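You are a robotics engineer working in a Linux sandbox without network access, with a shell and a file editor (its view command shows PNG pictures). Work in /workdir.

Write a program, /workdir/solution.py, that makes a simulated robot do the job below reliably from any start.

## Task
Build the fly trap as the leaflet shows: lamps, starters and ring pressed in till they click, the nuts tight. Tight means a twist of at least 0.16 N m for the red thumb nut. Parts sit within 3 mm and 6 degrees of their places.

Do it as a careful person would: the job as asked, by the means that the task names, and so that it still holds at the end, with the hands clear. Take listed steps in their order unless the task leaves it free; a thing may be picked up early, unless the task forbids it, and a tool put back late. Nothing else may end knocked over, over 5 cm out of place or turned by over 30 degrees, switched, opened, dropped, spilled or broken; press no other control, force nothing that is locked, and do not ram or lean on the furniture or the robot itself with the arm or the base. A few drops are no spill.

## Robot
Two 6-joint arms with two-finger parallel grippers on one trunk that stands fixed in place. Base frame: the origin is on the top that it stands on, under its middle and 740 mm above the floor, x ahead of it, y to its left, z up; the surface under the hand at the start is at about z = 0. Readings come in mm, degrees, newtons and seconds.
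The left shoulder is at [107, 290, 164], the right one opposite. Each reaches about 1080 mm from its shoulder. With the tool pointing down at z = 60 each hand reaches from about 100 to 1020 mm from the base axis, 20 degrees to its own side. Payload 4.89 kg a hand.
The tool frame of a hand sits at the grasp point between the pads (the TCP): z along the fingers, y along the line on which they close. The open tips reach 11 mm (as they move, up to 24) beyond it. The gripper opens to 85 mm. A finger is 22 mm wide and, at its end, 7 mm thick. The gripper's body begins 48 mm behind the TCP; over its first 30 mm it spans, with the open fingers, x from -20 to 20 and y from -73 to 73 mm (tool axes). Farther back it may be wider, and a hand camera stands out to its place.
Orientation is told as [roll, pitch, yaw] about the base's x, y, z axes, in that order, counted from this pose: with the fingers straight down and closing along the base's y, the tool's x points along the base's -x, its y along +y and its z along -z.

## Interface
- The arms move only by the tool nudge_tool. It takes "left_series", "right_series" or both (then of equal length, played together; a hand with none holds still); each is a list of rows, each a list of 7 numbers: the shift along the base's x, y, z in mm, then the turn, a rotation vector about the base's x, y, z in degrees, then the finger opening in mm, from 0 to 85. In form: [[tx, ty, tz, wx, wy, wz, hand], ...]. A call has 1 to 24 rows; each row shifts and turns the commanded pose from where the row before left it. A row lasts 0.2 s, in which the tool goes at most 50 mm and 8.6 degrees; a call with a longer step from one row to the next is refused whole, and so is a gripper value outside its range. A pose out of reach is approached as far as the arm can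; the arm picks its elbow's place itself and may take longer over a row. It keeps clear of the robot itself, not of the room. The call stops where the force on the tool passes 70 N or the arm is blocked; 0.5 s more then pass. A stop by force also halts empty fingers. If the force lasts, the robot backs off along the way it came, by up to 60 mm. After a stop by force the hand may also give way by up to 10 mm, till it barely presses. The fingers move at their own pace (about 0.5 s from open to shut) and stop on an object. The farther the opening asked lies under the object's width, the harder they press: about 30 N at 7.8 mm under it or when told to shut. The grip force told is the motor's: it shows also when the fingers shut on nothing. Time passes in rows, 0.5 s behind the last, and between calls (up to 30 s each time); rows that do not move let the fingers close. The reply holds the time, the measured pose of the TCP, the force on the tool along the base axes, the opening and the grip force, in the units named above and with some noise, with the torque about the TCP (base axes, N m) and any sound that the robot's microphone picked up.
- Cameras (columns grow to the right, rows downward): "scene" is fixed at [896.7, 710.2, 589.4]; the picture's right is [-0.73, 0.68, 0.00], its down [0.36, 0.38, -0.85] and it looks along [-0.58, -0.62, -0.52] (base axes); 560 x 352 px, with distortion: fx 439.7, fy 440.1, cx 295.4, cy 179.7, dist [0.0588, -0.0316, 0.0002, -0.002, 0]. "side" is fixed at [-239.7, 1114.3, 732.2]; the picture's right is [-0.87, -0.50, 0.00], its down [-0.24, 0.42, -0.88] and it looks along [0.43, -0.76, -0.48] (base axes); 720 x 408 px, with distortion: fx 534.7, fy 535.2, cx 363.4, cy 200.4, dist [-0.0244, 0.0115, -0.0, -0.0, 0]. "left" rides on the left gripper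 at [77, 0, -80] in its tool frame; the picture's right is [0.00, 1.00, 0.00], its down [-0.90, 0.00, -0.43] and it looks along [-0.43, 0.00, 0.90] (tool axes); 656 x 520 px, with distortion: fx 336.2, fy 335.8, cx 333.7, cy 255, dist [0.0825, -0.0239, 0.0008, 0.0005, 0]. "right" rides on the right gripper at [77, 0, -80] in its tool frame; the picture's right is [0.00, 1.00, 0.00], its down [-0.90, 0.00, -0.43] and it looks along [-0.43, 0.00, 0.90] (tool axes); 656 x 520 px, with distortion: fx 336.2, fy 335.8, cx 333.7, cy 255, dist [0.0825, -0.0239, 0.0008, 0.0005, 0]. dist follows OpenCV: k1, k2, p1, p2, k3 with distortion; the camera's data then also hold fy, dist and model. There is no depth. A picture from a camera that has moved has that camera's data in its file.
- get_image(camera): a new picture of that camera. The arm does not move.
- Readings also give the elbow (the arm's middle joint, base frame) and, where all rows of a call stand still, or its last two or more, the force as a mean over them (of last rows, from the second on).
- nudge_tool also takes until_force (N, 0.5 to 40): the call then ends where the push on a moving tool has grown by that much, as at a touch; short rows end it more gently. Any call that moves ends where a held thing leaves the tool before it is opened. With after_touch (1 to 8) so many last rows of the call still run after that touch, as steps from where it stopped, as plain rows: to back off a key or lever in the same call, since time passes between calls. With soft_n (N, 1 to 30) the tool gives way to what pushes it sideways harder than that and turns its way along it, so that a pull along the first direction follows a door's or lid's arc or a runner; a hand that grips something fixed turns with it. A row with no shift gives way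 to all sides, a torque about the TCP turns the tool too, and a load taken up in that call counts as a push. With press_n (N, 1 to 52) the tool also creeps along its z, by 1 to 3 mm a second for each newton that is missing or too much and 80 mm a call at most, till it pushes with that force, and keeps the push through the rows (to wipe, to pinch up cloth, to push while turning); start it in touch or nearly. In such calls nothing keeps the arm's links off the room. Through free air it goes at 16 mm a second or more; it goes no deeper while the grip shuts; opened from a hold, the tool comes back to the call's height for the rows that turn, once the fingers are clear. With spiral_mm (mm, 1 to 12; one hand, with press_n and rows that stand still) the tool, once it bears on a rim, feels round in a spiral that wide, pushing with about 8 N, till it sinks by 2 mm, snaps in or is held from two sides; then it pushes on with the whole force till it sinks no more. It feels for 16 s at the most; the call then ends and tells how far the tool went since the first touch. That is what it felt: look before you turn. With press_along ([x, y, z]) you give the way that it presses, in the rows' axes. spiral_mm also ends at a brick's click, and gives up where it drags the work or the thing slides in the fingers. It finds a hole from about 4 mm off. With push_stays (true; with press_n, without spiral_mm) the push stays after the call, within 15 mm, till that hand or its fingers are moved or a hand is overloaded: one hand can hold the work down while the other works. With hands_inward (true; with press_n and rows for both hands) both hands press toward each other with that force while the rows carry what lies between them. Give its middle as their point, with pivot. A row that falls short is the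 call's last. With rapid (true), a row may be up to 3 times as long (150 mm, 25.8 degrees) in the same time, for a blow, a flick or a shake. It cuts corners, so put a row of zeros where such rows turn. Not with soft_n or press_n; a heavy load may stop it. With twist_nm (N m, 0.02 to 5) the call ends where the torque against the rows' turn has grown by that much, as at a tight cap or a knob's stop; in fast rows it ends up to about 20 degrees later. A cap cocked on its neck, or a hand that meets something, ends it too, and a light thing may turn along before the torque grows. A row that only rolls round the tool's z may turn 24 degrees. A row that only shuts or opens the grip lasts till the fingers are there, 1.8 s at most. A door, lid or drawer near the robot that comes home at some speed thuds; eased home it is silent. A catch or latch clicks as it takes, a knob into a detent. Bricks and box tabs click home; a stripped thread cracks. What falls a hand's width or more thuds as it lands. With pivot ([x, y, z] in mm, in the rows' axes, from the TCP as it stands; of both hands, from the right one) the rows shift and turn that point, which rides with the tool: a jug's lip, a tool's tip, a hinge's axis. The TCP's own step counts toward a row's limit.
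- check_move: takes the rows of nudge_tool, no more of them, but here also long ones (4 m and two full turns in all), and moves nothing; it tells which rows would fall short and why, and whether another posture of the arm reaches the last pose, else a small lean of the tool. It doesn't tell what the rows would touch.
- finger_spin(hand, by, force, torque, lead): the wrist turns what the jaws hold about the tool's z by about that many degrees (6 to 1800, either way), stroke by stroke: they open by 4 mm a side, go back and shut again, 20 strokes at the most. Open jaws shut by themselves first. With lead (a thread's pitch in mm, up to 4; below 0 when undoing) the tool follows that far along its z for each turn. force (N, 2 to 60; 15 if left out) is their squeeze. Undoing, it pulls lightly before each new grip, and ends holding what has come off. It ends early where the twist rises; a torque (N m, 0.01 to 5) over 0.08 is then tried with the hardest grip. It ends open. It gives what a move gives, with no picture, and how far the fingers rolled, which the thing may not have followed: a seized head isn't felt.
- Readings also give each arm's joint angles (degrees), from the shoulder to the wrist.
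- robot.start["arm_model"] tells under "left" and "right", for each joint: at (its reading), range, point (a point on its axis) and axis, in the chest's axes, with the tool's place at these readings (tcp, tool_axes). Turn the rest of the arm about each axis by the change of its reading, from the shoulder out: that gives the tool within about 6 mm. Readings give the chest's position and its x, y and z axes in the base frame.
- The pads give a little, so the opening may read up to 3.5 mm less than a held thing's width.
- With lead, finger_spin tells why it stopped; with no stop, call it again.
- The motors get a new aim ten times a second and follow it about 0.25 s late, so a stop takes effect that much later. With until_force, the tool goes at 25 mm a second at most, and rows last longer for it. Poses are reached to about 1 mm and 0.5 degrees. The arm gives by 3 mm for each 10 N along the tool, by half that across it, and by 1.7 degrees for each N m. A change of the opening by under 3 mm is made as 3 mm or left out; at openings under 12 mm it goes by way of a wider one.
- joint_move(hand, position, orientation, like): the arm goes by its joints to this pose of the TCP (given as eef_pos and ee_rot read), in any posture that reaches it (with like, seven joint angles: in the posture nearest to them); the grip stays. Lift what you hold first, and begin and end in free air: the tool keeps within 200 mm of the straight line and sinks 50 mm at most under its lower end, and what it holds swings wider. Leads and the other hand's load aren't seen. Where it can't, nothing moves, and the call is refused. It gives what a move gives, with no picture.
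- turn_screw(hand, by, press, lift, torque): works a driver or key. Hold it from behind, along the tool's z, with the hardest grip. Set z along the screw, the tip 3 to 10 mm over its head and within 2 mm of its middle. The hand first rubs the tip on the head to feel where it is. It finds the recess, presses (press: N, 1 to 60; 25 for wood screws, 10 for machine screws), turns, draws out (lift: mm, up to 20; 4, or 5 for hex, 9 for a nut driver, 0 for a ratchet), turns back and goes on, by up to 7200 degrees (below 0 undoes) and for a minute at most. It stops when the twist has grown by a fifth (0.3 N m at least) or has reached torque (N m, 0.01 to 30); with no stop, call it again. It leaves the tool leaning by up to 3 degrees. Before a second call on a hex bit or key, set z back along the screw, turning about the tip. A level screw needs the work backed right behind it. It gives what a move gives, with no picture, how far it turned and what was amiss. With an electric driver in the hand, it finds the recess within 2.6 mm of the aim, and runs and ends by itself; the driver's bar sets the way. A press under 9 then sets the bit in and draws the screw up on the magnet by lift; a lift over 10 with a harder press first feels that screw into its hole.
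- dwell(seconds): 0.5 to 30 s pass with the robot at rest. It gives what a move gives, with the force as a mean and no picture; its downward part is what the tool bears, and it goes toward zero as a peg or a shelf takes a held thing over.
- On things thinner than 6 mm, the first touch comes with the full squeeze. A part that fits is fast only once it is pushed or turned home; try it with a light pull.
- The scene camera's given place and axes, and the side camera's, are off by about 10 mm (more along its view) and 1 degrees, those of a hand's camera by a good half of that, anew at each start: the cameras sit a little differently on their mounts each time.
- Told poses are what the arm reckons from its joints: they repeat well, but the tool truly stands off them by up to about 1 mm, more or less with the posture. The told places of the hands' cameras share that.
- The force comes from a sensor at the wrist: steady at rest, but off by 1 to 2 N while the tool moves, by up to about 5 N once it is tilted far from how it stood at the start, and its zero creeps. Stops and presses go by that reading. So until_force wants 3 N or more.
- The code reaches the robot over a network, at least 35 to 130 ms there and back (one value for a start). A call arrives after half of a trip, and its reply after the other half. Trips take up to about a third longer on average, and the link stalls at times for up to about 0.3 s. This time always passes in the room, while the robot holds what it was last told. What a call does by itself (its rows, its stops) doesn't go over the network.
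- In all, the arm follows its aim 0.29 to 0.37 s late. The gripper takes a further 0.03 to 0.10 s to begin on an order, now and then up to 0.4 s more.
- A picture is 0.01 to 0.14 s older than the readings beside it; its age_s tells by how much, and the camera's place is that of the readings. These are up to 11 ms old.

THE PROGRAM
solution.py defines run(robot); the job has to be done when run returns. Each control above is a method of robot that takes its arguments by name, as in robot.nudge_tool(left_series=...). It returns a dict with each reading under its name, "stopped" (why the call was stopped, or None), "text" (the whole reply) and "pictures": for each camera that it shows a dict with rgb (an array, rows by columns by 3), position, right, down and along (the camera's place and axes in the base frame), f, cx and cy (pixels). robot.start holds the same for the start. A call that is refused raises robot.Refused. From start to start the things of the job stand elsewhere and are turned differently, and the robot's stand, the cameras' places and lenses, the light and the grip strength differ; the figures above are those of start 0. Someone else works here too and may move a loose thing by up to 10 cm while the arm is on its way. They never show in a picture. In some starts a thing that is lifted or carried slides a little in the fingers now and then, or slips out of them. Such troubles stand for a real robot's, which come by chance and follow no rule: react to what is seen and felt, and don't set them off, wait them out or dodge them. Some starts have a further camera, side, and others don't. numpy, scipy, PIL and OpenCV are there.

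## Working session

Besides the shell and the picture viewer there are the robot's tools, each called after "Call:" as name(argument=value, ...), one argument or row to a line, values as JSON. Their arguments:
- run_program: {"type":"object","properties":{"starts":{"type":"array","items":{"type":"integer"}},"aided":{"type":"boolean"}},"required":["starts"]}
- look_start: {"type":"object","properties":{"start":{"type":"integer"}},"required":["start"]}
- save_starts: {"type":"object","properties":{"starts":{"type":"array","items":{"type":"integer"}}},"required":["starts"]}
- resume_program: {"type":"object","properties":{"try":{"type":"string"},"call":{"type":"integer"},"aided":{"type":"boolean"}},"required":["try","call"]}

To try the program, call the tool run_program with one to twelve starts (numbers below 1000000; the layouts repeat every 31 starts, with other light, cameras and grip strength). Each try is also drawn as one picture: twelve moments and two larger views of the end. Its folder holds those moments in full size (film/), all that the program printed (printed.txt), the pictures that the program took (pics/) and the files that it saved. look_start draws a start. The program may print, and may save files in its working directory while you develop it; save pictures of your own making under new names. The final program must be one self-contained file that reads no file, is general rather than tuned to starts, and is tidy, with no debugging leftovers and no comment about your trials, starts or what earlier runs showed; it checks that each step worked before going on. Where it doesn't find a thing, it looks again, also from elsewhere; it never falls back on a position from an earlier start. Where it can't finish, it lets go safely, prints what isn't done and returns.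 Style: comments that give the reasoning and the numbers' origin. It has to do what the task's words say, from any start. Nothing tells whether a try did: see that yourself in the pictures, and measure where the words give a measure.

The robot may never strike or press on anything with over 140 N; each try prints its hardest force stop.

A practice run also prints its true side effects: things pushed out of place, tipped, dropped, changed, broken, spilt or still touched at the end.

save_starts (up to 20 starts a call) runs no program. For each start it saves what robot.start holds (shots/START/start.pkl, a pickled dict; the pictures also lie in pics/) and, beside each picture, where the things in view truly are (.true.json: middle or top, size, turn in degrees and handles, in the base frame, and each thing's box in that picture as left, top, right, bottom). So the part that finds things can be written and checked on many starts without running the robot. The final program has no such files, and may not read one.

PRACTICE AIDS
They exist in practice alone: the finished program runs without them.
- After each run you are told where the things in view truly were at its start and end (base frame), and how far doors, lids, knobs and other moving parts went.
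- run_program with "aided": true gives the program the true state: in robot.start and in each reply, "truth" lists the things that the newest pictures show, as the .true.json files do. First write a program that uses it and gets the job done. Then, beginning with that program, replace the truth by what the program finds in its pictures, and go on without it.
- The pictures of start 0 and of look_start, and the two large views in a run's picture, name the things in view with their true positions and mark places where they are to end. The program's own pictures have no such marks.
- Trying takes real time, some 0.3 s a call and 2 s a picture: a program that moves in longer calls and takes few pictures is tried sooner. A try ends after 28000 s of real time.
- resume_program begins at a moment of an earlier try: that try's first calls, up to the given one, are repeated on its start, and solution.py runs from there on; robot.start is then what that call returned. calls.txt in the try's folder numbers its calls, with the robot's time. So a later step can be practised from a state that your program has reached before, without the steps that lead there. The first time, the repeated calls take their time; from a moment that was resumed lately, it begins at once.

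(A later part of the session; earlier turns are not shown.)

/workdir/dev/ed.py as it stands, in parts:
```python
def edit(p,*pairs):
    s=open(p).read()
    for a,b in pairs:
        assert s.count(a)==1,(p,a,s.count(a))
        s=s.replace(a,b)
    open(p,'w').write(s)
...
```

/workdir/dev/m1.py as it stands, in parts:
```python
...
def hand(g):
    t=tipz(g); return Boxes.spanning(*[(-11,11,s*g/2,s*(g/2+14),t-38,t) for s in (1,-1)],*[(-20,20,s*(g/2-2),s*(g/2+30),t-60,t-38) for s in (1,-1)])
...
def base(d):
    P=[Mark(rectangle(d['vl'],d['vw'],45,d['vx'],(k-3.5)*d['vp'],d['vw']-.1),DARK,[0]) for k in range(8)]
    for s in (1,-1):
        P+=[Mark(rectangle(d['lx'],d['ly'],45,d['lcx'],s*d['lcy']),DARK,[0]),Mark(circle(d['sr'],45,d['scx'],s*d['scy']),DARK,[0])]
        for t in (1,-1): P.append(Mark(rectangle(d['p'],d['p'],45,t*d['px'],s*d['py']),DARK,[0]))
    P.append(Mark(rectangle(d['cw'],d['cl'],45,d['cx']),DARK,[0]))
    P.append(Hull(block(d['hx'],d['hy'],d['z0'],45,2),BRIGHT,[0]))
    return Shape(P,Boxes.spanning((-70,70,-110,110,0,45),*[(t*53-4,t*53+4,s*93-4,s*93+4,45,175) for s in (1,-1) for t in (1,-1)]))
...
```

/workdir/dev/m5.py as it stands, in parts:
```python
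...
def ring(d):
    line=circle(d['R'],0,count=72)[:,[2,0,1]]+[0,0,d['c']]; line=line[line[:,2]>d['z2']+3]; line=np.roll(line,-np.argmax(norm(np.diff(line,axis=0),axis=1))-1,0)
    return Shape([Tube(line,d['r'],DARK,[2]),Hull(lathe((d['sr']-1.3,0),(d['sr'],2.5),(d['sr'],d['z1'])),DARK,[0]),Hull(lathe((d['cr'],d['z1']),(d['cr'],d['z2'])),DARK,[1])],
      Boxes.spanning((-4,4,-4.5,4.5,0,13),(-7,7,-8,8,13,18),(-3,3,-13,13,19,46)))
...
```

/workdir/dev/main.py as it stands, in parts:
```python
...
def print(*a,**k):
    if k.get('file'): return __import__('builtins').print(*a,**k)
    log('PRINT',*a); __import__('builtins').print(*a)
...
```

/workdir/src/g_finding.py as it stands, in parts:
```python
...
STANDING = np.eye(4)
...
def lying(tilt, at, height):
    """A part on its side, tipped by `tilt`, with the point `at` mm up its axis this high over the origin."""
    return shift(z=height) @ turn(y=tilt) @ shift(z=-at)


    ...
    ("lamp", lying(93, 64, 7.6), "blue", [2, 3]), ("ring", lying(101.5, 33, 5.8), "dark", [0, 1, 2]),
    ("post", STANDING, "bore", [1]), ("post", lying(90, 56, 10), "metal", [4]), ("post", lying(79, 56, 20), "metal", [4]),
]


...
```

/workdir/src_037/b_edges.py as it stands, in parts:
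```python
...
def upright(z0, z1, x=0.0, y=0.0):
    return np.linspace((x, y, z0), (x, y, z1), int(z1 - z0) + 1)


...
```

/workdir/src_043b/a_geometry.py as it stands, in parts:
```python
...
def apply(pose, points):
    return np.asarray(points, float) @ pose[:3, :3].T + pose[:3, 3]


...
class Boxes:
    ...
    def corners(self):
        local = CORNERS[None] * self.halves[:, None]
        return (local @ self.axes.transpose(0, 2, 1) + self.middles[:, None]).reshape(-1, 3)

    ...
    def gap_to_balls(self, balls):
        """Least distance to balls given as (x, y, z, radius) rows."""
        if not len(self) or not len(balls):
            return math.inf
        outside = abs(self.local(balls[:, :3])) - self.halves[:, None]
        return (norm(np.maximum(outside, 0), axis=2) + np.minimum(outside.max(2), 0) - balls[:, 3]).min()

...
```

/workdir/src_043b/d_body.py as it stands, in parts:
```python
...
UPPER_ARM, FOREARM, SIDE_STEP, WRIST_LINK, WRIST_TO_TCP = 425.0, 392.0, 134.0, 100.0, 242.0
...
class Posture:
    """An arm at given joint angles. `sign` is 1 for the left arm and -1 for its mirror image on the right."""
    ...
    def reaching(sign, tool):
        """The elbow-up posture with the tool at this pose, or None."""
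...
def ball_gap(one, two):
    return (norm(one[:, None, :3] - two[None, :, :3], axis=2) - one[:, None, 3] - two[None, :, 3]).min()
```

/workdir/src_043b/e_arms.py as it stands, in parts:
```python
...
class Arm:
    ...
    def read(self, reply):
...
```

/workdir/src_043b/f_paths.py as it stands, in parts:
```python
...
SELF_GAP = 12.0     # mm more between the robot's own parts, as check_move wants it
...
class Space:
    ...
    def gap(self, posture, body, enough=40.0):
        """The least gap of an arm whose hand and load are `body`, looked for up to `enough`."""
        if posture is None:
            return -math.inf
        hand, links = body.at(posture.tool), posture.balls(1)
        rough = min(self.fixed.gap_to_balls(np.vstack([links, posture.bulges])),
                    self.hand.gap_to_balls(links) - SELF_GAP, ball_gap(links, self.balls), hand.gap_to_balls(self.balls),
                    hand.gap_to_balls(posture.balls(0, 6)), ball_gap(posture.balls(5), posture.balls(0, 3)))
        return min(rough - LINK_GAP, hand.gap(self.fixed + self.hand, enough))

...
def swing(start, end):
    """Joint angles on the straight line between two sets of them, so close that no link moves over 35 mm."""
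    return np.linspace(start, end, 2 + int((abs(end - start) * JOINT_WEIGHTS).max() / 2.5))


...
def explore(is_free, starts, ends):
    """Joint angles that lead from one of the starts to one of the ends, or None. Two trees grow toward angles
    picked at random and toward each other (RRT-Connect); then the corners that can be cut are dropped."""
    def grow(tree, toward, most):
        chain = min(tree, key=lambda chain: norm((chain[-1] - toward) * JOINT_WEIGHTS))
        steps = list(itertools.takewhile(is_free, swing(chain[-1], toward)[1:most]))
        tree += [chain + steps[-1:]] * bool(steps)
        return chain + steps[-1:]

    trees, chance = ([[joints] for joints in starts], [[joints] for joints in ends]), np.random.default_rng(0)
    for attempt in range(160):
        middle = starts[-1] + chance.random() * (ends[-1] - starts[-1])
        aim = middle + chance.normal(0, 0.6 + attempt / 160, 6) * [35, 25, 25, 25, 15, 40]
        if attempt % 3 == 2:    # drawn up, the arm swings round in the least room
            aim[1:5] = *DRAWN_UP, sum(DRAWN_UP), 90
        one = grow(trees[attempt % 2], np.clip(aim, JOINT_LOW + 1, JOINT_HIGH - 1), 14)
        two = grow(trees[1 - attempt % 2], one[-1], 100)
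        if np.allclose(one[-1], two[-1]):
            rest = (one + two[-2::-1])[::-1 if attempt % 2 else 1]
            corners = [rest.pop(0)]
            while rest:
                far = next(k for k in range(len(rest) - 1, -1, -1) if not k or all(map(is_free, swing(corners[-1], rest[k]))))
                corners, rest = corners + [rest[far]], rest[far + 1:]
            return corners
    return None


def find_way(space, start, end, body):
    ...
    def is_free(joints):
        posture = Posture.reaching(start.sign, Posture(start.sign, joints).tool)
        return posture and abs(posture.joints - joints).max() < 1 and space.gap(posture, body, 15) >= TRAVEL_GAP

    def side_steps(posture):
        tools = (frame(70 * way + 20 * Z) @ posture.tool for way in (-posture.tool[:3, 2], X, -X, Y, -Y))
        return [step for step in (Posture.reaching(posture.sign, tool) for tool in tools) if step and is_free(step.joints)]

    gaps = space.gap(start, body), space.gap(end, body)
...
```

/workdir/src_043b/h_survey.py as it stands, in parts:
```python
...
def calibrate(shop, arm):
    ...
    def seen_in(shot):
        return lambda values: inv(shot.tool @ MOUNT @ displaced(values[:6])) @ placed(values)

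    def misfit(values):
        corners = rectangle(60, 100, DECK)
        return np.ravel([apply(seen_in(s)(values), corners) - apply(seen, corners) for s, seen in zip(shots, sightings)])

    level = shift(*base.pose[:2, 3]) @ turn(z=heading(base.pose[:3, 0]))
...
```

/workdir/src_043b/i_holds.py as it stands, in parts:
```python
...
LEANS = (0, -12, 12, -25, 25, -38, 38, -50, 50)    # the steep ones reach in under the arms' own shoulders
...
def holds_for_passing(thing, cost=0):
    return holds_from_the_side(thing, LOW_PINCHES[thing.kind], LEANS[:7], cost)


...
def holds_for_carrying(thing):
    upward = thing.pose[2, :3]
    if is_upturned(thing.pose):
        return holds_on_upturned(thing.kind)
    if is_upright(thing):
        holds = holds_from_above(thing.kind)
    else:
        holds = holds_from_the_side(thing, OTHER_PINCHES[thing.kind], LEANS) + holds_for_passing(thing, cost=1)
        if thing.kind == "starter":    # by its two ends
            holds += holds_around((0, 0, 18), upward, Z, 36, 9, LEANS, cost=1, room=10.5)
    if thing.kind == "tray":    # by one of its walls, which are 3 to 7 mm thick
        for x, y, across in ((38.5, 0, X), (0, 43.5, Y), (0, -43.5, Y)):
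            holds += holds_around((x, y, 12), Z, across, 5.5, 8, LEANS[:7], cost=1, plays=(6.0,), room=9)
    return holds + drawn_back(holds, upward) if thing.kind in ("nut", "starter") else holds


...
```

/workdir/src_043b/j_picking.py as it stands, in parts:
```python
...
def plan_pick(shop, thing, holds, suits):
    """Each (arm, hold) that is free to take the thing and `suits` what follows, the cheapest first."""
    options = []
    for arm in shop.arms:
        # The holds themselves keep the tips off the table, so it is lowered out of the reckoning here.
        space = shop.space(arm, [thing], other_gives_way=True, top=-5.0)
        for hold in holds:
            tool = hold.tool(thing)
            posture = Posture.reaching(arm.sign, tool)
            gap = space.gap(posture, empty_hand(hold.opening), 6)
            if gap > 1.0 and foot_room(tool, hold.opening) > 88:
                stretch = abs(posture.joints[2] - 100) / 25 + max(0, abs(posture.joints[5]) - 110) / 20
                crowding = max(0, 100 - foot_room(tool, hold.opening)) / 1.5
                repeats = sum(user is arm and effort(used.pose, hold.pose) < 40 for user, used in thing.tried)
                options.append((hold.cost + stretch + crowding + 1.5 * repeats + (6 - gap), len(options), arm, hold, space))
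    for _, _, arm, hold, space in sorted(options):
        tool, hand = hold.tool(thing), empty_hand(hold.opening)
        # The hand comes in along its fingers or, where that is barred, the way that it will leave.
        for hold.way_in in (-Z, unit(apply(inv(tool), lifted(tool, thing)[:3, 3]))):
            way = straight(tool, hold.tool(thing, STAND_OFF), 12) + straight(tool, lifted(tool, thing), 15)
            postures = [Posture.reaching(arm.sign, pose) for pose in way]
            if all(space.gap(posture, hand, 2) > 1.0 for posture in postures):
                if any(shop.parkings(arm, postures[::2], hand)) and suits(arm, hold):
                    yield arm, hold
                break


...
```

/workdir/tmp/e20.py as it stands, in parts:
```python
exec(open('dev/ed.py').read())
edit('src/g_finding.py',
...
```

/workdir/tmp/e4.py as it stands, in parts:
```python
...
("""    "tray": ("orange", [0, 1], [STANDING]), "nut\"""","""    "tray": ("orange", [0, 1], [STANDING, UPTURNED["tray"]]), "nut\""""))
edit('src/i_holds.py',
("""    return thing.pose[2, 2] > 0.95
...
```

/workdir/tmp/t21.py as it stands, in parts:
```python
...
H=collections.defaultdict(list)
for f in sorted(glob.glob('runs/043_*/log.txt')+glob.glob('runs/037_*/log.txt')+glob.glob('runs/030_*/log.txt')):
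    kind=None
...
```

```bash
cd /workdir && cat > tmp/e21.py <<'EOF'
exec(open('dev/ed.py').read())
edit('src/i_holds.py',
("LOW_PINCHES[thing.kind], LEANS[:7]","LOW_PINCHES.get(thing.kind, []), LEANS[:7]"),
("OTHER_PINCHES[thing.kind], LEANS)","OTHER_PINCHES.get(thing.kind, []), LEANS)"))
EOF
python tmp/e21.py; (timeout 570 python dev/rand.py 100 112 > tmp/ra.txt 2>&1 &); cat src/a_geometry.py src/b_edges.py
```

```text
import copy
import itertools
import math

import cv2
import numpy as np
from scipy.ndimage import maximum_filter
from scipy.optimize import least_squares
from scipy.spatial.transform import Rotation

# ----------------------------------------------------------------------------
# Poses (4 x 4 matrices, mm and degrees) and boxes
# ----------------------------------------------------------------------------
X, Y, Z = np.eye(3)
inv = np.linalg.inv
norm = np.linalg.norm


def frame(position=(0, 0, 0), axes=None):
    pose = np.eye(4)
    pose[:3, 3] = position
    if axes is not None:
        pose[:3, :3] = axes
    return pose


def shift(x=0.0, y=0.0, z=0.0):
    return frame((x, y, z))


def turn(x=0.0, y=0.0, z=0.0):
    """Pose turned by this rotation vector."""
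    return frame(axes=cv2.Rodrigues(np.radians([x, y, z], dtype=float))[0])


def displaced(values):
    """Pose from three shifts and a rotation vector."""
    return shift(*values[:3]) @ turn(*values[3:6])


def apply(pose, points):
    return np.asarray(points, float) @ pose[:3, :3].T + pose[:3, 3]


def unit(vectors):
    return vectors / np.maximum(norm(vectors, axis=-1, keepdims=True), 1e-9)


def rotation_between(start, end):
    """Rotation vector, in the outer frame, that turns one pose into another."""
    return Rotation.from_matrix(end[:3, :3] @ start[:3, :3].T).as_rotvec(degrees=True)


def heading(vector):
    return math.degrees(math.atan2(vector[1], vector[0]))


def angle_between(a, b):
    return math.degrees(math.acos(np.clip(unit(a) @ unit(b), -1, 1)))


def wrap(angle, period=360.0):
    return (angle + period / 2) % period - period / 2


CORNERS = np.array(list(itertools.product((-1, 1), repeat=3)), float)


class Boxes:
    """Oriented boxes, for both collision and line-of-sight tests."""

    def __init__(self, middles=(), halves=(), axes=None):
        self.middles = np.reshape(middles, (-1, 3)).astype(float)
        self.halves = np.reshape(halves, (-1, 3)).astype(float)
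        self.axes = np.tile(np.eye(3), (len(self), 1, 1)) if axes is None else axes

    @staticmethod
    def spanning(*spans):
        """From (x0, x1, y0, y1, z0, z1) rows."""
        spans = np.reshape(spans, (-1, 3, 2)).astype(float)
        return Boxes(spans.mean(2), abs(spans[..., 1] - spans[..., 0]) / 2)

    def __len__(self):
        return len(self.middles)

    def __add__(self, other):
        return Boxes(np.vstack([self.middles, other.middles]), np.vstack([self.halves, other.halves]),
                     np.vstack([self.axes, other.axes]))

    def __getitem__(self, which):
        return Boxes(self.middles[which], self.halves[which], self.axes[which].reshape(-1, 3, 3))

    def at(self, pose):
        return Boxes(apply(pose, self.middles), self.halves, pose[:3, :3] @ self.axes)

    def grown(self, margin):
        return Boxes(self.middles, np.maximum(self.halves + margin, 0.05), self.axes)

    def corners(self):
        local = CORNERS[None] * self.halves[:, None]
        return (local @ self.axes.transpose(0, 2, 1) + self.middles[:, None]).reshape(-1, 3)

    def local(self, points):
        return (points[None] - self.middles[:, None]) @ self.axes

    def hide(self, eye, points, beyond=1.0):
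        """[box, point]: the box cuts the line of sight (slab test), up to `beyond` times its length."""
        start = self.local(eye[None])
        way = self.local(points) - start
        way = np.where(abs(way) < 1e-9, 1e-9, way)
        one, two = (-self.halves[:, None] - start) / way, (self.halves[:, None] - start) / way
        enter, leave = np.minimum(one, two).max(2), np.maximum(one, two).min(2)
        return (enter < leave) & (enter < beyond) & (leave > 0)

    def gap_to_balls(self, balls):
        """Least distance to balls given as (x, y, z, radius) rows."""
        if not len(self) or not len(balls):
            return math.inf
        outside = abs(self.local(balls[:, :3])) - self.halves[:, None]
        return (norm(np.maximum(outside, 0), axis=2) + np.minimum(outside.max(2), 0) - balls[:, 3]).min()

    def gap(self, other, care=40.0):
        """Least gap to other boxes along the 15 separating axes; at most `care`."""
        if not len(self) or not len(other):
            return care
        i, j = np.nonzero(norm(np.maximum(abs(other.local(self.middles)) - other.halves[:, None], 0), axis=2).T
                          < norm(self.halves, axis=1)[:, None] + care)
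        if not len(i):
            return care
        a, b = self.axes[i].transpose(0, 2, 1), other.axes[j].transpose(0, 2, 1)
        crossed = np.cross(a[:, :, None], b[:, None]).reshape(-1, 9, 3)
        crossed = np.where(norm(crossed, axis=2, keepdims=True) > 1e-3, unit(crossed), a[:, :1])
        tried = np.concatenate([a, b, crossed], axis=1)
        apart = abs(tried @ (self.middles[i] - other.middles[j])[..., None])
        apart -= abs(tried @ self.axes[i]) @ self.halves[i][..., None]
        apart -= abs(tried @ other.axes[j]) @ other.halves[j][..., None]
        return min(care, apart.max(1).min())
# ----------------------------------------------------------------------------
# Shapes and their edges in a picture
# ----------------------------------------------------------------------------
# A tint weighs R, G, B (the table reads 1, 1, 1) so that the inside of an edge scores higher than the
# outside. A fourth entry of 1 accepts an edge of either sense, where the background can be anything.
DARK = (-0.33, -0.34, -0.33, 0)
BRIGHT = (0.33, 0.34, 0.33, 0)
GREY = (0.33, 0.34, 0.33, 1)
GREEN = (-1.0, 1.3, -0.3, 0)
RED = (0.7, -0.7, 0.0, 0)
ORANGE = (0.7, -0.2, -0.5, 0)
YELLOW = (-0.3, 0.8, -0.5, 0)
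BLUE = (-0.8, -0.2, 1.0, 0)


def along_polygon(corners, step):
    """Points about `step` apart on a closed polygon, with the way that it runs there."""
    ways = np.roll(corners, -1, 0) - corners
    lengths = norm(ways, axis=1)
    ends = np.cumsum(lengths)
    count = max(8, int(ends[-1] / step))
    at = (np.arange(count) + 0.5) * ends[-1] / count
    side = np.searchsorted(ends, at)
    tangents = unit(ways[side])
    return corners[side] + tangents * (at - ends[side] + lengths[side])[:, None], tangents


class Hull:
    """The outline of a convex piece. `own` lists the shape's boxes that the piece itself fills."""

    def __init__(self, points, tint, own=()):
        self.points, self.tint, self.own = np.asarray(points, float), tint, own

    def edges(self, eye, step):
        middle = self.points.mean(0)
        ahead = unit(middle - eye)
        right = unit(np.cross(ahead, np.eye(3)[abs(ahead).argmin()]))
        seen = (self.points - eye) @ np.array([right, np.cross(ahead, right), ahead]).T
        if seen[:, 2].min() < 5:
            return np.zeros((3, 0, 3))
        rim = cv2.convexHull((seen[:, :2] / seen[:, 2:] * 1000).astype(np.float32), returnPoints=False).ravel()
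        points, tangents = along_polygon(self.points[rim], step)
        # Stretches that run almost along the line of sight shrink to a dot in the picture.
        normals = np.cross(tangents, unit(points - eye))
        keep = norm(normals, axis=1) > 0.35
        normals = unit(normals) * np.sign(((points - middle) * normals).sum(1))[:, None]
        return points[keep], tangents[keep], normals[keep]


class Tube:
    """Both outlines of a round bar or ring, given points on its middle line."""

    def __init__(self, points, radius, tint, own=()):
        self.points, self.radius, self.tint, self.own = np.asarray(points, float), radius, tint, own

    def edges(self, eye, step):
        tangents = unit(np.gradient(self.points, axis=0))
        normals = np.cross(tangents, unit(self.points - eye))
        keep = norm(normals, axis=1) > 0.2
        keep[np.arange(len(keep)) % max(1, round(step / norm(self.points[1] - self.points[0]))) > 0] = False
        line, tangents, normals = self.points[keep], tangents[keep], unit(normals[keep])
        normals = np.vstack([normals, -normals])
        return np.vstack([line, line]) + normals * self.radius, np.vstack([tangents, tangents]), normals


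class Mark:
    """A closed, flat outline on a face: a hole's rim or a print. It runs anticlockwise as seen from outside."""

    def __init__(self, points, tint, own=()):
        self.points, self.tint, self.own = np.asarray(points, float), tint, own
        self.facing = unit(np.cross(self.points, np.roll(self.points, -1, 0)).sum(0))

    def edges(self, eye, step):
        points, tangents = along_polygon(self.points, step)
        keep = unit(eye - points) @ self.facing > 0.2
        return points[keep], tangents[keep], np.cross(tangents, self.facing)[keep]


def circle(radius, z, x=0.0, y=0.0, count=24):
    angles = np.arange(count) * 2 * math.pi / count
    return np.c_[x + radius * np.cos(angles), y + radius * np.sin(angles), np.full(count, z)]


def rectangle(half_x, half_y, z, x=0.0, y=0.0, radius=0.0):
    arcs = circle(radius, z, count=12)[[[0, 1, 2, 3], [3, 4, 5, 6], [6, 7, 8, 9], [9, 10, 11, 0]]]
    signs = np.array([[1, 1, 0], [-1, 1, 0], [-1, -1, 0], [1, -1, 0]])
    points = arcs + (signs * [half_x - radius, half_y - radius, 0] + [x, y, 0])[:, None]
    return points.reshape(-1, 3) if radius else points[:, 0]


def block(half_x, half_y, z0, z1, radius=0.0, x=0.0, y=0.0):
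    """Corner points of a box whose edges are rounded by `radius`."""
    levels = [(z0, 1.0), (z0 + 0.3 * radius, 0.3), (z0 + radius, 0.0),
              (z1 - radius, 0.0), (z1 - 0.3 * radius, 0.3), (z1, 1.0)] if radius else [(z0, 0), (z1, 0)]
    return np.vstack([rectangle(half_x - k * radius, half_y - k * radius, z, x, y, radius * (1 - k))
                      for z, k in levels])


def lathe(*profile, x=0.0, y=0.0):
    """Points of a round body from (radius, z) pairs."""
    return np.vstack([circle(radius, z, x, y) for radius, z in profile])


class Shape:
    """What a thing looks like (pieces) and the room that it takes (boxes)."""

    def __init__(self, pieces, boxes):
        self.pieces, self.boxes = pieces, boxes

    def edges(self, eye, step):
        """Points, tangents, outward normals and tints of the edges that the shape itself leaves in view."""
        found = []
        for piece in self.pieces:
            points, tangents, normals = piece.edges(eye, step)
            others = self.boxes[[k for k in range(len(self.boxes)) if k not in piece.own]]
            # An outline that has more of the shape right behind it doesn't show the tint's contrast.
            behind = 1.0 if isinstance(piece, Mark) else 9.0
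            keep = ~others.hide(eye, points + 0.7 * normals, behind).any(0)
            found.append(np.c_[points, tangents, normals, np.tile(piece.tint, (len(points), 1))][keep])
        found = np.vstack(found)
        return found[:, :3], found[:, 3:6], found[:, 6:9], found[:, 9:]


class Shot:
    """A hand camera's picture, with colours scaled so that the grey table reads about 1, 1, 1."""

    def __init__(self, picture, eye, tool, opening):
        self.eye, self.tool, self.opening = eye, tool, opening
        self.lens = np.array([[picture["f"], 0, picture["cx"]],
                              [0, picture.get("fy", picture["f"]), picture["cy"]], [0, 0, 1.0]])
        self.distortion = np.array(picture.get("dist", np.zeros(5)), float)
        rgb = picture["rgb"].astype(np.float32)
        self.height, self.width = rgb.shape[:2]
        pixels = np.mgrid[:self.width:4, :self.height:4].reshape(2, -1).T
        some, spots = rgb[pixels[:, 1], pixels[:, 0]], self.on_level(pixels, 0)
        greyish = (some.min(1) > 0.62 * some.max(1)) & (some.min(1) > 40)
        # The floor is grey too, so the room between the arms and ahead of them is preferred, where there is table.
        on_table = greyish & (abs(spots[:, :2] - (350, 0)) < (400, 550)).all(1)
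        white = next((np.median(some[these], 0) for these in (on_table, greyish) if these.sum() > 400), 90)
        self.rgb = cv2.GaussianBlur(rgb / np.float32(white), (0, 0), 0.6)

    def pixels(self, seen):
        """Pixels of points given in the camera's frame (OpenCV's lens model)."""
        depth = np.maximum(seen[..., 2], 1e-3)
        # Beyond a slope of 1.5 a point is far outside the picture, where the polynomial folds back.
        x, y = np.clip(seen[..., 0] / depth, -1.5, 1.5), np.clip(seen[..., 1] / depth, -1.5, 1.5)
        k1, k2, p1, p2, k3 = self.distortion
        r2 = np.minimum(x * x + y * y, 2.0)
        radial = 1 + r2 * (k1 + r2 * (k2 + r2 * k3))
        u = x * radial + 2 * p1 * x * y + p2 * (r2 + 2 * x * x)
        v = y * radial + p1 * (r2 + 2 * y * y) + 2 * p2 * x * y
        return np.stack([u * self.lens[0, 0] + self.lens[0, 2], v * self.lens[1, 1] + self.lens[1, 2]], -1)

    def project(self, points):
        return self.pixels(apply(inv(self.eye), points))

    def rays(self, pixels):
        flat = cv2.undistortPoints(np.reshape(pixels, (-1, 1, 2)).astype(float), self.lens, self.distortion)
        return np.c_[flat.reshape(-1, 2), np.ones(len(flat))] @ self.eye[:3, :3].T

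    def on_level(self, pixels, z):
        rays = self.rays(pixels)
        return self.eye[:3, 3] + rays * (z - self.eye[2, 3]) / np.minimum(rays[:, 2:], -1e-3)

    def inside(self, pixels, border):
        return ((pixels > border) & (pixels < np.array([self.width, self.height]) - 1 - border)).all(-1)

    def colours(self, pixels):
        pixels = pixels.astype(np.float32)
        return cv2.remap(self.rgb, pixels[..., 0], pixels[..., 1], cv2.INTER_CUBIC, borderMode=cv2.BORDER_REPLICATE)


class Trace:
    """A shape's edge points in one shot, each with the edge strength found along its normal."""
    STEP = 0.5    # px between samples along a normal

    def __init__(self, shot, shape, place, blinds, values, reach):
        self.shot, self.place = shot, place
        seen_from = place(values)
        eye = inv(seen_from)[:3, 3]
        spacing = 3.0 * max(norm(shape.boxes.middles.mean(0) - eye), 80.0) / shot.lens[0, 0]
        points, tangents, normals, tints = shape.edges(eye, spacing)
        seen = apply(seen_from, points)
        pixels = shot.pixels(seen)
        keep = shot.inside(pixels, 4) & (seen[:, 2] > 20) & ~blinds.hide(np.zeros(3), seen).any(0)
        self.points, self.start, tints = points[keep], pixels[keep], tints[keep]
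        along = unit(self.pixels(values, tangents[keep] * 0.1) - self.start)
        outward = self.pixels(values, normals[keep] * 0.1) - self.start
        self.normals = unit(outward - along * (outward * along).sum(1, keepdims=True))
        self.offsets = np.arange(-reach, reach + 0.01, self.STEP)
        self.strength = np.zeros((len(self.points), len(self.offsets)))
        if len(self.points):
            wider = np.arange(-reach - 1, reach + 1.01, self.STEP)
            spots = self.start[:, None] + self.normals[:, None] * wider[:, None]
            colours = sum(shot.colours(spots + k * along[:, None]) for k in (-1, 0, 1)) / 3
            # In the shade the same edge has less contrast, so it counts up to twice.
            level = (colours * tints[:, None, :3]).sum(2) / np.clip(colours.max(2).max(1, keepdims=True), 0.5, 1)
            fall = level[:, :-4] + level[:, 1:-3] - level[:, 3:-1] - level[:, 4:]
            self.strength = np.where(tints[:, 3:] > 0, abs(fall), fall) / 2

    def pixels(self, values, offsets=0.0):
        return self.shot.pixels(apply(self.place(values), self.points + offsets))

    def moved(self, values):
        """How far each point has moved along its normal since the trace was taken."""
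        return ((self.pixels(values) - self.start) * self.normals).sum(1)

    def edges(self, spread):
        """Offset of the likeliest edge for each point, to a fraction of a pixel, and a weight of 0 to 1."""
        s = self.strength
        peaks = np.zeros(s.shape, bool)
        peaks[:, 1:-1] = (s[:, 1:-1] >= s[:, :-2]) & (s[:, 1:-1] > s[:, 2:])
        merit = np.where(peaks, clearness(s) * np.exp(-0.5 * (self.offsets / spread) ** 2), 0)
        best, rows = np.clip(merit.argmax(1), 1, s.shape[1] - 2), np.arange(len(s))
        before, top, after = s[rows, best - 1], s[rows, best], s[rows, best + 1]
        fraction = np.clip(0.5 * (before - after) / np.minimum(before - 2 * top + after, -1e-6), -0.5, 0.5)
        return self.offsets[best] + fraction * self.STEP, np.where(merit.max(1) > 0, clearness(top), 0)


def clearness(strength):
    """0 for grain (under 0.03 of the table's brightness), rising toward 1 for a plain edge."""
    above = np.maximum(strength - 0.03, 0)
    return above / (above + 0.08)


class Fit:
    """Moves shapes until their edges lie on those in the pictures.

    A job is (shot, shape, place, blinds): place(values) is the shape's pose in the camera's frame, and blinds
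    are the boxes, in that frame, that may hide it. `sigma` says how far each value may stray from 0.
    `sweep` maps a few values to (range, step) for a first exhaustive search, which steps over false edges.
    Of the `count` edge points in view, a `share` ends on an edge; `evidence` adds those up, less the others.
    """
    EDGE_NOISE = 1.0    # px; neighbouring points share their errors, so this is well above one point's scatter

    def __init__(self, jobs, sigma, sweep=None, start=None):
        self.jobs, self.sigma = jobs, np.array(sigma, float)
        self.values = np.zeros(len(sigma)) if start is None else np.array(start, float)
        self.count, self.share, self.shares, self.evidence = 0, 0.0, [0.0] * len(jobs), 0.0
        if sweep:
            self.search(sweep)
        for reach in (4.0, 3.0, 2.0, 2.0):
            self.refine(reach)

    def trace(self, reach):
        return [Trace(*job, self.values, reach) for job in self.jobs]

    def slopes(self, traces):
        here = np.concatenate([t.moved(self.values) for t in traces])
        nudged = [np.concatenate([t.moved(self.values + step) for t in traces])
                  for step in 0.01 * np.eye(len(self.values))]
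        return here, (np.array(nudged) - here).T / 0.01

    def search(self, sweep):
        slopes = self.slopes(self.trace(1.0))[1][:, list(sweep)]
        if not len(slopes):
            return
        widest = norm(slopes * [span for span, _ in sweep.values()], axis=1)
        reach = float(min(40, math.ceil(np.percentile(widest, 90)) + 2))
        merit = clearness(np.vstack([t.strength for t in self.trace(reach)])).astype(np.float32)
        merit = cv2.GaussianBlur(merit, (7, 1), 1.2)
        grid = np.array(list(itertools.product(*[np.linspace(-span, span, 2 * round(span / step) + 1)
                                                 for span, step in sweep.values()])))
        some = np.arange(0, len(merit), 1 + len(merit) // 300)
        columns = np.rint((grid @ slopes[some].T + reach) / Trace.STEP).astype(int)
        scores = merit[some, np.clip(columns, 0, merit.shape[1] - 1)].mean(1)
        scores -= 0.01 * ((grid / [span for span, _ in sweep.values()]) ** 2).sum(1)
        self.values[list(sweep)] += grid[scores.argmax()]

    def refine(self, reach):
        traces = self.trace(reach)
        found = [t.edges(reach / 1.5) for t in traces]
        targets, weights = (np.concatenate(column) for column in zip(*found))
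        self.count = len(targets)
        if self.count < 5:
            return
        for _ in range(3):
            here, slopes = self.slopes(traces)
            trust = weights / (1 + ((targets - here) / (reach / 4)) ** 2) ** 2 / self.EDGE_NOISE ** 2
            stiffness = slopes.T @ (slopes * trust[:, None]) + np.diag(self.sigma ** -2.0)
            self.values += np.linalg.solve(stiffness, slopes.T @ (trust * (targets - here))
                                           - self.values / self.sigma ** 2)
        matched = [(abs(at - t.moved(self.values)) < 1.0) & (weight > 0.25) for t, (at, weight) in zip(traces, found)]
        self.shares = [m.mean() if len(m) else 0.0 for m in matched]
        self.share = np.concatenate(matched).mean()
        self.evidence = (weights * np.concatenate(matched) - 0.25).sum()
```

```bash
cd /workdir && cat src/d_body.py; cat dev/build.py; cat dev/main.py
```

```text
# ----------------------------------------------------------------------------
# The robot's body. Link lengths and joint ranges come from robot.start["arm_model"],
# the gripper's outline from pictures of one hand taken by the other.
# ----------------------------------------------------------------------------
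DOWN = np.diag([-1.0, 1.0, -1.0, 1.0])                      # the tool at roll, pitch, yaw 0
MOUNT = shift(77, 0, -80) @ turn(y=-25.5) @ turn(z=90)      # a hand camera's nominal pose in the tool frame
UPPER_ARM, FOREARM, SIDE_STEP, WRIST_LINK, WRIST_TO_TCP = 425.0, 392.0, 134.0, 100.0, 242.0
# A few degrees inside the true ranges. The elbow stops where the wrist comes near the upper arm,
# and the fifth joint stays 25 degrees from its singular ends.
JOINT_LOW = np.array([-165, -90, 10, -60, 25, -170.0])
JOINT_HIGH = np.array([165, 108, 156, 268, 155, 170.0])
# The camera mast between the arms leans back by 13 degrees, and may bear a head.
MAST = (Boxes.spanning((-105, 48, -48, 48, 0, 125), (-200, -40, -70, 70, 760, 900))
        + Boxes.spanning((-22, 22, -22, 22, 0, 760)).at(shift(-5, 0, 110) @ turn(y=-13)))
TABLE_NEAR, TABLE_FAR, TABLE_WIDTH = -50.0, 750.0, 1300.0


def tip_reach(opening):
    """How far the fingertips stand beyond the TCP: they swing on 57.5 mm links, from 11 mm open to 24 mm shut."""
    return math.sqrt(57.5 ** 2 - (opening / 2 - 5.65) ** 2) - 33.1


def finger_boxes(opening):
    tip, inner = tip_reach(opening), opening / 2
    return Boxes.spanning(*[(-11, 11, s * inner, s * (inner + 13.5), tip - 38, tip) for s in (1, -1)])


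def hand_boxes(opening):
    """The gripper behind its fingers: linkage, palm, body, and (last) the camera and the box opposite it."""
    tip, inner = tip_reach(opening), opening / 2
    linkage = [(-19, 19, s * inner, s * (inner + wide), tip - back, tip - front)
               for s in (1, -1) for wide, front, back in ((29, 38, 55), (42, 55, 72))]
    return Boxes.spanning(*linkage, (-20, 20, -73, 73, -100, -48), (-38, 38, -38, 38, -165, -95),
                          (-62, -20, -19, 19, -120, -74), (30, 106, -19, 19, -130, -74))


def pads_shape(opening):
    """The two finger pads as the hand's own camera sees them; their front corners are cut off by 3 mm."""
    tip, inner = tip_reach(opening), opening / 2
    side = [(11, tip - 37.5), (11, tip - 3.5), (10, tip - 1), (7.5, tip)]
    pads = [Hull([(a * x, s * y, z) for x, z in side for a in (1, -1) for y in (inner, inner + 7)], GREY, [k])
            for k, s in enumerate((1, -1))]
    spans = [(-11, 11, s * inner, s * (inner + 7), tip - 38, tip) for s in (1, -1)]
    spans += [(-10, 10, s * (inner + 7), s * (inner + 14), tip - 38, tip - 3) for s in (1, -1)]
    return Shape(pads, Boxes.spanning(*spans) + hand_boxes(opening)[:4])


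def balls_along(start, end, radius):
    count = 2 + int(norm(end - start) / (0.7 * radius))
    return np.c_[np.linspace(start, end, count), np.full(count, radius)]


class Posture:
    """An arm at given joint angles. `sign` is 1 for the left arm and -1 for its mirror image on the right."""

    def __init__(self, sign, joints):
        self.sign, self.joints = sign, np.array(joints, float)
        pan, shoulder, elbow, wrist, bend, roll = self.joints
        swing = turn(z=-sign * pan)
        ahead, inward = swing[:3, 0], -sign * swing[:3, 1]
        pitched = swing @ turn(y=shoulder + elbow - wrist)
        self.tool = pitched @ turn(x=sign * (bend - 90)) @ turn(z=sign * roll) @ DOWN

        def leaning(angle):
            return math.sin(math.radians(angle)) * ahead + math.cos(math.radians(angle)) * Z

        root = np.array([60.0, 420.0 * sign, 164.0])
        knee = root + UPPER_ARM * leaning(shoulder)
        end = knee + FOREARM * leaning(shoulder + elbow)
        link, point = pitched[:3, 0], self.tool[:3, 2]
        centre = end + SIDE_STEP * inward + WRIST_LINK * link
        self.tool[:3, 3] = centre + WRIST_TO_TCP * point
        # Column, shoulder and upper arm; elbow and forearm; the three wrist housings.
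        self.links = [(root - 150 * Z, root + 10 * Z, 66), (root + 40 * inward, root + 145 * inward, 62),
                      (root + 138 * inward, knee + 138 * inward, 52),
                      (knee + 145 * inward, knee + 10 * inward, 60), (knee + 7 * inward, end + 7 * inward, 42),
                      (end - 10 * inward, end + SIDE_STEP * inward, 43),
                      (end + SIDE_STEP * inward - 20 * link, centre, 43), (centre - 20 * point, centre + 90 * point, 43)]
        # The room is given more: the upper arm's end caps, and the forearm as thick as its elbow housing.
        self.bulges = np.vstack([[*(root + 178 * inward), 62], [*(knee + 178 * inward), 60],
                                 balls_along(*self.links[4][:2], 62)])

    @staticmethod
    def reaching(sign, tool):
        """The elbow-up posture with the tool at this pose, or None."""
        wrist = tool[:3, 3] - WRIST_TO_TCP * tool[:3, 2] - [60.0, 420.0 * sign, 164.0]
        radius = math.hypot(wrist[0], wrist[1])
        if radius < SIDE_STEP + 25:
            return None
        swing = heading(wrist) + sign * math.degrees(math.asin(SIDE_STEP / radius))
        rest = turn(z=-swing) @ tool @ DOWN
        pitch = math.atan2(rest[0, 2], rest[2, 2])
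        bend = -math.degrees(math.asin(np.clip(rest[1, 2], -1, 1)))
        roll = math.degrees(math.atan2(rest[1, 0], rest[1, 1]))
        out = math.sqrt(radius ** 2 - SIDE_STEP ** 2) - WRIST_LINK * math.cos(pitch)
        up = wrist[2] + WRIST_LINK * math.sin(pitch)
        cosine = (out ** 2 + up ** 2 - UPPER_ARM ** 2 - FOREARM ** 2) / (2 * UPPER_ARM * FOREARM)
        if abs(cosine) >= 1:
            return None
        elbow = math.acos(cosine)
        shoulder = math.atan2(out, up) - math.atan2(FOREARM * math.sin(elbow), UPPER_ARM + FOREARM * cosine)
        joints = np.array([wrap(-sign * swing), *np.degrees([shoulder, elbow, shoulder + elbow - pitch]),
                           90 + sign * bend, sign * roll])
        return Posture(sign, joints) if ((joints > JOINT_LOW) & (joints < JOINT_HIGH)).all() else None

    def balls(self, first=0, last=8):
        return np.vstack([balls_along(*link) for link in self.links[first:last]])

    def boxes(self):
        """The links as boxes, to tell what they hide from a camera."""
        starts, ends, radii = (np.array(column, float) for column in zip(*self.links))
        along = unit(ends - starts)
        across = unit(np.cross(along, [0.48, 0.6, 0.64]))
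        return Boxes((starts + ends) / 2, np.c_[radii, radii, norm(ends - starts, axis=1) / 2 + radii],
                     np.stack([across, np.cross(along, across), along], axis=2))


def ball_gap(one, two):
    return (norm(one[:, None, :3] - two[None, :, :3], axis=2) - one[:, None, 3] - two[None, :, 3]).min()
#!/usr/bin/env python3
"""build.py [dev_main.py]  -> solution.py ; with an argument, the dev hook and that main are appended."""
import glob,sys
parts=[open(f).read().rstrip('\n') for f in sorted(glob.glob('/workdir/src/*.py'))]
if len(sys.argv)>1:
    parts+=[open('/workdir/dev/hook.py').read()]+[open(f).read() for f in sys.argv[1:]]
open('/workdir/solution.py','w').write('\n\n\n'.join(parts)+'\n')
compile(open('/workdir/solution.py').read(),'solution.py','exec')
print('built',sum(p.count('\n') for p in parts),'lines')
# dev main: the real run(), logged; SPIN=False leaves the nuts loose on the rods; FROM resumes a state
_run=run
def print(*a,**k):
    if k.get('file'): return __import__('builtins').print(*a,**k)
    log('PRINT',*a); __import__('builtins').print(*a)
_insist=insist
def insist(shop,seat,step,*a):
    global SHOP; SHOP=shop
    k=SEATS.index(seat); log('SEAT',k,seat.kind,step.__name__,'real',round(_tm.time()-T0))
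    if k>=LAST: raise Lost('dev stop')
    if step.__name__=='build_in': save_state(shop,f'before{k}')
    if SPIN=='check' and seat.kind=='ring':
        try:
            sh=close_look(shop,[apply(shop.base.pose,(0,0,185))],[0,60,-60],(10,25),(300,380))
            true=[t for t in REC.get_image(camera=sh.arm.name).get('truth',[]) if 'nut' in t['name']][0]
            nut=min([t for t in shop.things if t.kind=='nut'],key=lambda t:norm(t.middle()-true['centre']))
            arm=min(shop.arms,key=lambda a:norm(a.tool[:3,3]-nut.pose[:3,3])); nut.pose=frame(nut.pose[:3,3])@turn(z=heading(arm.tool[:3,1]))
            take_again(shop,arm,nut); arm.held=None; truth(arm,'nut')
            for tq in (0.2,0.25,0.3,0.35,0.45,0.6):
                arm.call('finger_spin',hand=arm.name,by=60,lead=PITCH,force=15,torque=tq); arm.aim=arm.tool; log('   NUT tq',tq); truth(arm,'nut')
            let_go(arm)
        except (Trouble,IndexError,AttributeError) as e: log('check failed',e)
    def logged(*b):
        try: return step(*b)
        except Trouble:
            log(' / '.join(f'{f.name}:{f.lineno}' for f in _tb.extract_tb(_sys.exc_info()[2])[1:])); save_state(shop,f'trouble{REC.n}'); raise
    return _insist(shop,seat,logged,*a)
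_survey=survey
def survey(shop):
    _survey(shop); log('wall',shop.wall,'base',shop.base.pose[:3,3],heading(shop.base.pose[:3,0]))
    for t in shop.things[1:]:
        if t.kind in KIT or 'board' in t.kind: log('  ',t.kind,t.middle().round())
traced('look_at_seat',lambda r,*a: log(f'  seat out {r:.1f}'))
traced('find_again',lambda r,shop,t: log('  found',t.kind,t.middle(),t.pose[2,:3]))
traced('set_down',lambda r,shop,arm,*a: log('  set down',arm.name,arm.tool[:3,3]))
traced('slide_out',lambda r,shop,t,*a: log('  pushed',t.kind,t.middle()))
traced('hand_over',lambda r,shop,*a: log('  handed to',r.name,r.opening))
if not SPIN:
    def tighten(shop,arm): return True
    _las=look_at_seat
    def look_at_seat(shop,arm,thing,seat,*a): return _las(shop,arm,thing,seat,*a)-7*(seat.kind=='nut')
T0=_tm.time()
def run(robot):
    global REC,SEATS
    try:
        if FROM:
            shop=load_state(robot,FROM)
            try:
                for seat in SEATS[FIRST:]: insist(shop,seat,build_in,seat)
            except (Trouble,Lost) as t: print('Stopped',t)
            clear_hands(shop)
        else:
            REC=Rec(robot); _run(REC)
    except Exception: log(_tb.format_exc()[-1500:]); print('CRASH')
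    log('END real',round(_tm.time()-T0))
```

```bash
cd /workdir && grep -H "PRINT" runs/0[2-4]*/log.txt | grep -v "had to be moved\|is built\|dev stop" | sed 's/\[[0-9]* [0-9]*s c[0-9]*\] PRINT//; s#runs/##; s#/log.txt##' | awk -F: '{k=$1":"$2":"$3; c[k]++} END{for(k in c) print k, c[k]}' | sort | grep "^02[4-9]\|^030\|^037\|^043" | cut -c1-130; cat tmp/ra.txt | cut -c1-200
```

```text
024_start10: CRASH: 1
024_start11: Stopped: the starter did not go in within 8 tries. Not done 1
024_start11: starter: the fingers did not close on the starter 8
024_start13: Stopped: the tray did not go in within 8 tries. Not done 1
024_start13: tray: the tray can't be got out from where it lies 8
024_start1: CRASH: 1
024_start1: lamp: the lamp is not where it was 1
024_start2: Stopped: the base is nowhere to be seen. Not done 1
024_start3: CRASH: 1
024_start4: CRASH: 1
024_start4: lamp: the lamp slipped out of the fingers 1
024_start5: CRASH: 1
024_start5: starter: the starter is not where it was 1
024_start6: Stopped: the ring did not go in within 8 tries. Not done 1
024_start6: ring: the fingers did not close on the ring 8
024_start6: wide grille: the wide grille does not go in 1
024_start7: CRASH: 1
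024_start8: CRASH: 1
024_start9: CRASH: 1
026_start10: ring: the ring does not sit in the hand as it should 3
026_start10: tray: the fingers did not close on the tray 1
026_start11: narrow grille: the narrow grille has turned in the fingers 2
026_start11: nut: the nut can't be put in as it is held 1
026_start11: ring: the ring does not go in 1
026_start11: ring: the ring does not sit in the hand as it should 1
026_start11: roof: the roof slipped out of the fingers 1
026_start11: starter: the right arm did not arrive (out of reach) 1
026_start13: starter: the starter is not where it was 1
026_start13: tray: the fingers did not close on the tray 1
026_start1: nut: the nut slipped out of the fingers 1
026_start2: Stopped: the ring did not go in within 8 tries. Not done 1
026_start2: ring: the fingers did not close on the ring 3
026_start2: ring: the ring is not where it was 3
026_start2: ring: the ring slipped out of the fingers 1
026_start2: roof: the roof is not where it was 1
026_start3: narrow grille: the narrow grille has turned in the fingers 4
026_start3: ring: the ring does not sit in the hand as it should 4
026_start3: tray: the fingers did not close on the tray 1
026_start3: wide grille: the wide grille has turned in the fingers 1
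026_start4: Stopped: the ring did not go in within 8 tries. Not done 1
026_start4: narrow grille: the narrow grille has turned in the fingers 1
026_start4: ring: the fingers did not close on the ring 5
026_start4: ring: the ring is not where it was 3
026_start4: wide grille: the wide grille slipped out of the fingers 1
026_start5: ring: the ring does not sit in the hand as it should 1
026_start7: lamp: the lamp is not where it was 1
026_start7: post: the post does not go in 1
026_start7: post: the post does not sit in the hand as it should 2
026_start8: Stopped: the ring did not go in within 8 tries. Not done 1
026_start8: post: the post slipped out of the fingers 1
026_start8: ring: the ring does not go in 5
026_start8: ring: the ring does not sit in the hand as it should 2
026_start8: ring: the ring has turned in the fingers 1
026_start8: the right hand could not be cleared: there is no spot to set the ring down 1
026_start8: tray: the tray slipped out of the fingers 1
030_start12: nut: the nut does not go in 1
030_start15: Stopped: the wide grille is nowhere to be seen. Not done 1
030_start15: wide grille: the wide grille is not where it was 8
030_start15: wide grille: the wide grille slipped out of the fingers 1
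030_start32: CRASH: 1
030_start34: Stopped: the ring did not go in within 12 tries. Not done 1
030_start34: ring: the right arm did not arrive (out of reach) 1
030_start34: ring: the ring does not go in 1
030_start34: ring: the ring has turned in the fingers 5
030_start34: ring: the ring is not where it was 1
030_start34: ring: there is no spot to set the ring down 3
030_start35: Stopped: the ring did not go in within 12 tries. Not done 1
030_start35: ring: the ring has turned in the fingers 1
030_start35: ring: there is no spot to set the ring down 10
030_start36: narrow grille: the narrow grille slipped out of the fingers 1
030_start36: ring: the ring has turned in the fingers 2
030_start36: survey: the right camera did not see the base often enough to be calibrated 1
030_start36: tray: the tray has turned in the fingers 1
030_start37: narrow grille: the narrow grille slipped out of the fingers 1
030_start37: nut: the nut is not where it was 1
030_start37: nut: the nut slipped out of the fingers 1
030_start37: post: the post does not go in 1
030_start37: starter: the starter is not where it was 1
030_start39: Stopped: the card is nowhere to be seen. Not done 1
030_start39: card: the card does not sit in its place 1
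030_start39: tray: the fingers were stopped on their way to the lamp 1
030_start39: tray: the lamp is not where it was 1
030_start42: Stopped: the ring did not go in within 12 tries. Not done 1
030_start42: ring: the ring has turned in the fingers 2
030_start42: ring: there is no spot to set the ring down 10
037_start43: tray: the fingers did not close on the tray 1
037_start43: tray: the tray is not where it was 1
037_start44: Stopped: the roof did not go in within 12 tries. Not done 1
037_start44: lamp: the right arm did not arrive (stopped in row 3 (right hand) 1
037_start44: post: the post does not go in 1
037_start44: roof: no way for the left arm 10
037_start44: roof: the roof does not go in 1
037_start44: roof: there is no spot to set the roof down 1
037_start44: the left hand could not be cleared: there is no spot to set the roof down 1
037_start44: tray: the right arm did not arrive (stopped in row 12 (right hand) 1
037_start45: nut: the nut slipped out of the fingers 1
037_start62: nut: the fingers did not close on the nut 1
037_start62: nut: the nut is not where it was 1
037_start63: nut: the nut slipped out of the fingers 1
037_start63: tray: the tray is not where it was 1
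037_start64: card: the card is not where it was 1
037_start64: lamp: the lamp slipped out of the fingers 1
037_start64: tray: the tray does not sit in its place 1
037_start66: Stopped: the tray did not go in within 12 tries. Not done 1
037_start66: tray: the fingers were stopped on their way to the tray 11
037_start66: tray: the tray slipped out of the fingers 1
037_start68: lamp: the lamp is not where it was 1
037_start68: roof: the roof does not go in 1
037_start69: post: the post does not go in 1
043_start16: lamp: the fingers were stopped on their way to the lamp 1
043_start16: lamp: the lamp is not where it was 1
043_start16: nut: the nut can't be got out from where it lies 1
043_start18: lamp: the fingers did not close on the lamp 1
043_start18: lamp: the lamp is not where it was 1
043_start19: tray: the fingers did not close on the tray 1
043_start19: tray: the tray is not where it was 1
043_start20: nut: the fingers did not close on the nut 1
043_start20: nut: the nut is not where it was 1
043_start20: nut: the nut slipped out of the fingers 1
043_start20: roof: the roof slipped out of the fingers 1
043_start70: roof: the roof slipped out of the fingers 1
043_start72: post: the post slipped out of the fingers 1
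043_start73: lamp: the lamp does not go in 1
043_start73: tray: the fingers did not close on the tray 1
043_start73: tray: the tray is not where it was 1
043_start73: tray: the tray lies the other way up 2
043_start74: post: the post does not go in 1
```

```bash
cd /workdir && sleep 200; cat tmp/ra.txt | cut -c1-220; awk 'length>120{print FILENAME": "FNR": "length}' src/*.py
```

```text
100 (True, 18, 597) [] 1
101 (True, 23, 636) [] 2
102 (True, 21, 631) [] 1
103 (True, 18, 604) [] 1
104 (True, 33, 646) ['pushed starter [169. 409.  10.] [200. 293.  10.]'] 3
105 (True, 21, 642) [] 1
106 (True, 24, 654) [] 2
107 (True, 18, 596) [] 0
108 (True, 21, 597) [] 0
109 (True, 18, 590) [] 0
src/d_body.py: 78: 121
src/f_paths.py: 28: 121
src/f_paths.py: 84: 126
src/f_paths.py: 110: 123
src/g_finding.py: 26: 122
src/h_survey.py: 69: 121
src/j_picking.py: 40: 124
```

```bash
cd /workdir && cat > tmp/e22.py <<'EOF'
exec(open('dev/ed.py').read())
edit('src/a_geometry.py',
("import copy\n",'''"""Builds the fly trap of the leaflet: tray, lamps, starters, card, posts, grilles, roof, nuts and ring.

The two hand cameras survey the table and are calibrated on the trap's base. Each part is found by its colour, placed
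by fitting its edges, and picked up; one that lies on its side changes hands to stand upright. The idle arm watches
as it is lined up, and it goes in by touch: until it bears, its catch snaps, or the nut meets its twist. A last look
confirms each step. After any trouble the hands draw back, look again and take the step up anew.
"""
import copy
'''))
edit('src/d_body.py',
("""                      (end + SIDE_STEP * inward - 20 * link, centre, 43), (centre - 20 * point, centre + 90 * point, 43)]
""","""                      (end + SIDE_STEP * inward - 20 * link, centre, 43),
                      (centre - 20 * point, centre + 90 * point, 43)]
"""))
edit('src/f_paths.py',
("""                    self.hand.gap_to_balls(links) - SELF_GAP, ball_gap(links, self.balls), hand.gap_to_balls(self.balls),
""","""                    self.hand.gap_to_balls(links) - SELF_GAP,
                    ball_gap(links, self.balls), hand.gap_to_balls(self.balls),
"""),
("""                far = next(k for k in range(len(rest) - 1, -1, -1) if not k or all(map(is_free, swing(corners[-1], rest[k]))))
""","""                far = next(k for k in reversed(range(len(rest)))
                           if not k or all(map(is_free, swing(corners[-1], rest[k]))))
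"""),
("""        return [step for step in (Posture.reaching(posture.sign, tool) for tool in tools) if step and is_free(step.joints)]
""","""        steps = (Posture.reaching(posture.sign, tool) for tool in tools)
        return [step for step in steps if step and is_free(step.joints)]
"""))
edit('src/g_finding.py',
("""    ("post", STANDING, "bore", [1]), ("post", lying(90, 56, 10), "metal", [4]), ("post", lying(79, 56, 20), "metal", [4]),
""","""    ("post", STANDING, "bore", [1]), ("post", lying(90, 56, 10), "metal", [4]),
    ("post", lying(79, 56, 20), "metal", [4]),
"""))
edit('src/h_survey.py',
("""        return np.ravel([apply(seen_in(s)(values), corners) - apply(seen, corners) for s, seen in zip(shots, sightings)])
""","""        return np.ravel([apply(seen_in(shot)(values), corners) - apply(seen, corners)
                         for shot, seen in zip(shots, sightings)])
"""))
edit('src/j_picking.py',
("""                options.append((hold.cost + stretch + crowding + 1.5 * repeats + (6 - gap), len(options), arm, hold, space))
""","""                cost = hold.cost + stretch + crowding + 1.5 * repeats + (6 - gap)
                options.append((cost, len(options), arm, hold, space))
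"""))
EOF
python tmp/e22.py; awk 'length>120{print FILENAME": "FNR": "length}' src/*.py; python dev/build.py && (python -m pyflakes solution.py 2>&1 | head); python - <<'EOF'
import re,ast
src=open('/workdir/solution.py').read()
t=ast.parse(src)
names=set()
for n in ast.walk(t):
    if isinstance(n,(ast.FunctionDef,ast.ClassDef)): names.add(n.name)
    if isinstance(n,ast.Attribute) and isinstance(n.ctx,ast.Store): names.add(n.attr)
for n in t.body:
    if isinstance(n,ast.Assign):
        for x in ast.walk(n.targets[0]):
            if isinstance(x,ast.Name): names.add(x.id)
loads={n.id for n in ast.walk(t) if isinstance(n,ast.Name) and isinstance(n.ctx,ast.Load)}|{n.attr for n in ast.walk(t) if isinstance(n,ast.Attribute) and isinstance(n.ctx,ast.Load)}
print(sorted(names-loads))
# unused args / locals
for f in ast.walk(t):
    if isinstance(f,ast.FunctionDef):
        L={n.id for n in ast.walk(f) if isinstance(n,ast.Name) and isinstance(n.ctx,ast.Load)}
        S={n.id for n in ast.walk(f) if isinstance(n,ast.Name) and isinstance(n.ctx,ast.Store)}|{a.arg for a in f.args.args}
        u=S-L-{'_','self'}
        if u: print(f.name,u)
EOF
timeout 300 python dev/dryall.py 043_start17 043_start70 043_start71
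```

```text
built 2530 lines
python3.13: No module named pyflakes
['__add__', '__getitem__', '__len__', 'run', 'torque']
043_start17 (True, 23, 574, ['moved ring from [165. 454.] to [345. 589.]', 'lamp: the lamp had to be moved first'])
043_start70 (True, 24, 579, ['moved lamp from [184.  21.] to [185. 244.]', 'pushed lamp [359. 184.   8.] [320. 194.   8.]', 'lamp: the lamp had to be moved first', 'moved lamp from [371. 187.] to [204. 147.]', 'lamp: the lamp had to be moved first'])
043_start71 (True, 24, 612, ['moved lamp from [ 249. -111.] to [196.  74.]', 'moved tray from [ 252. -356.] to [657. -41.]', 'tray: the tray had to be moved first'])
```

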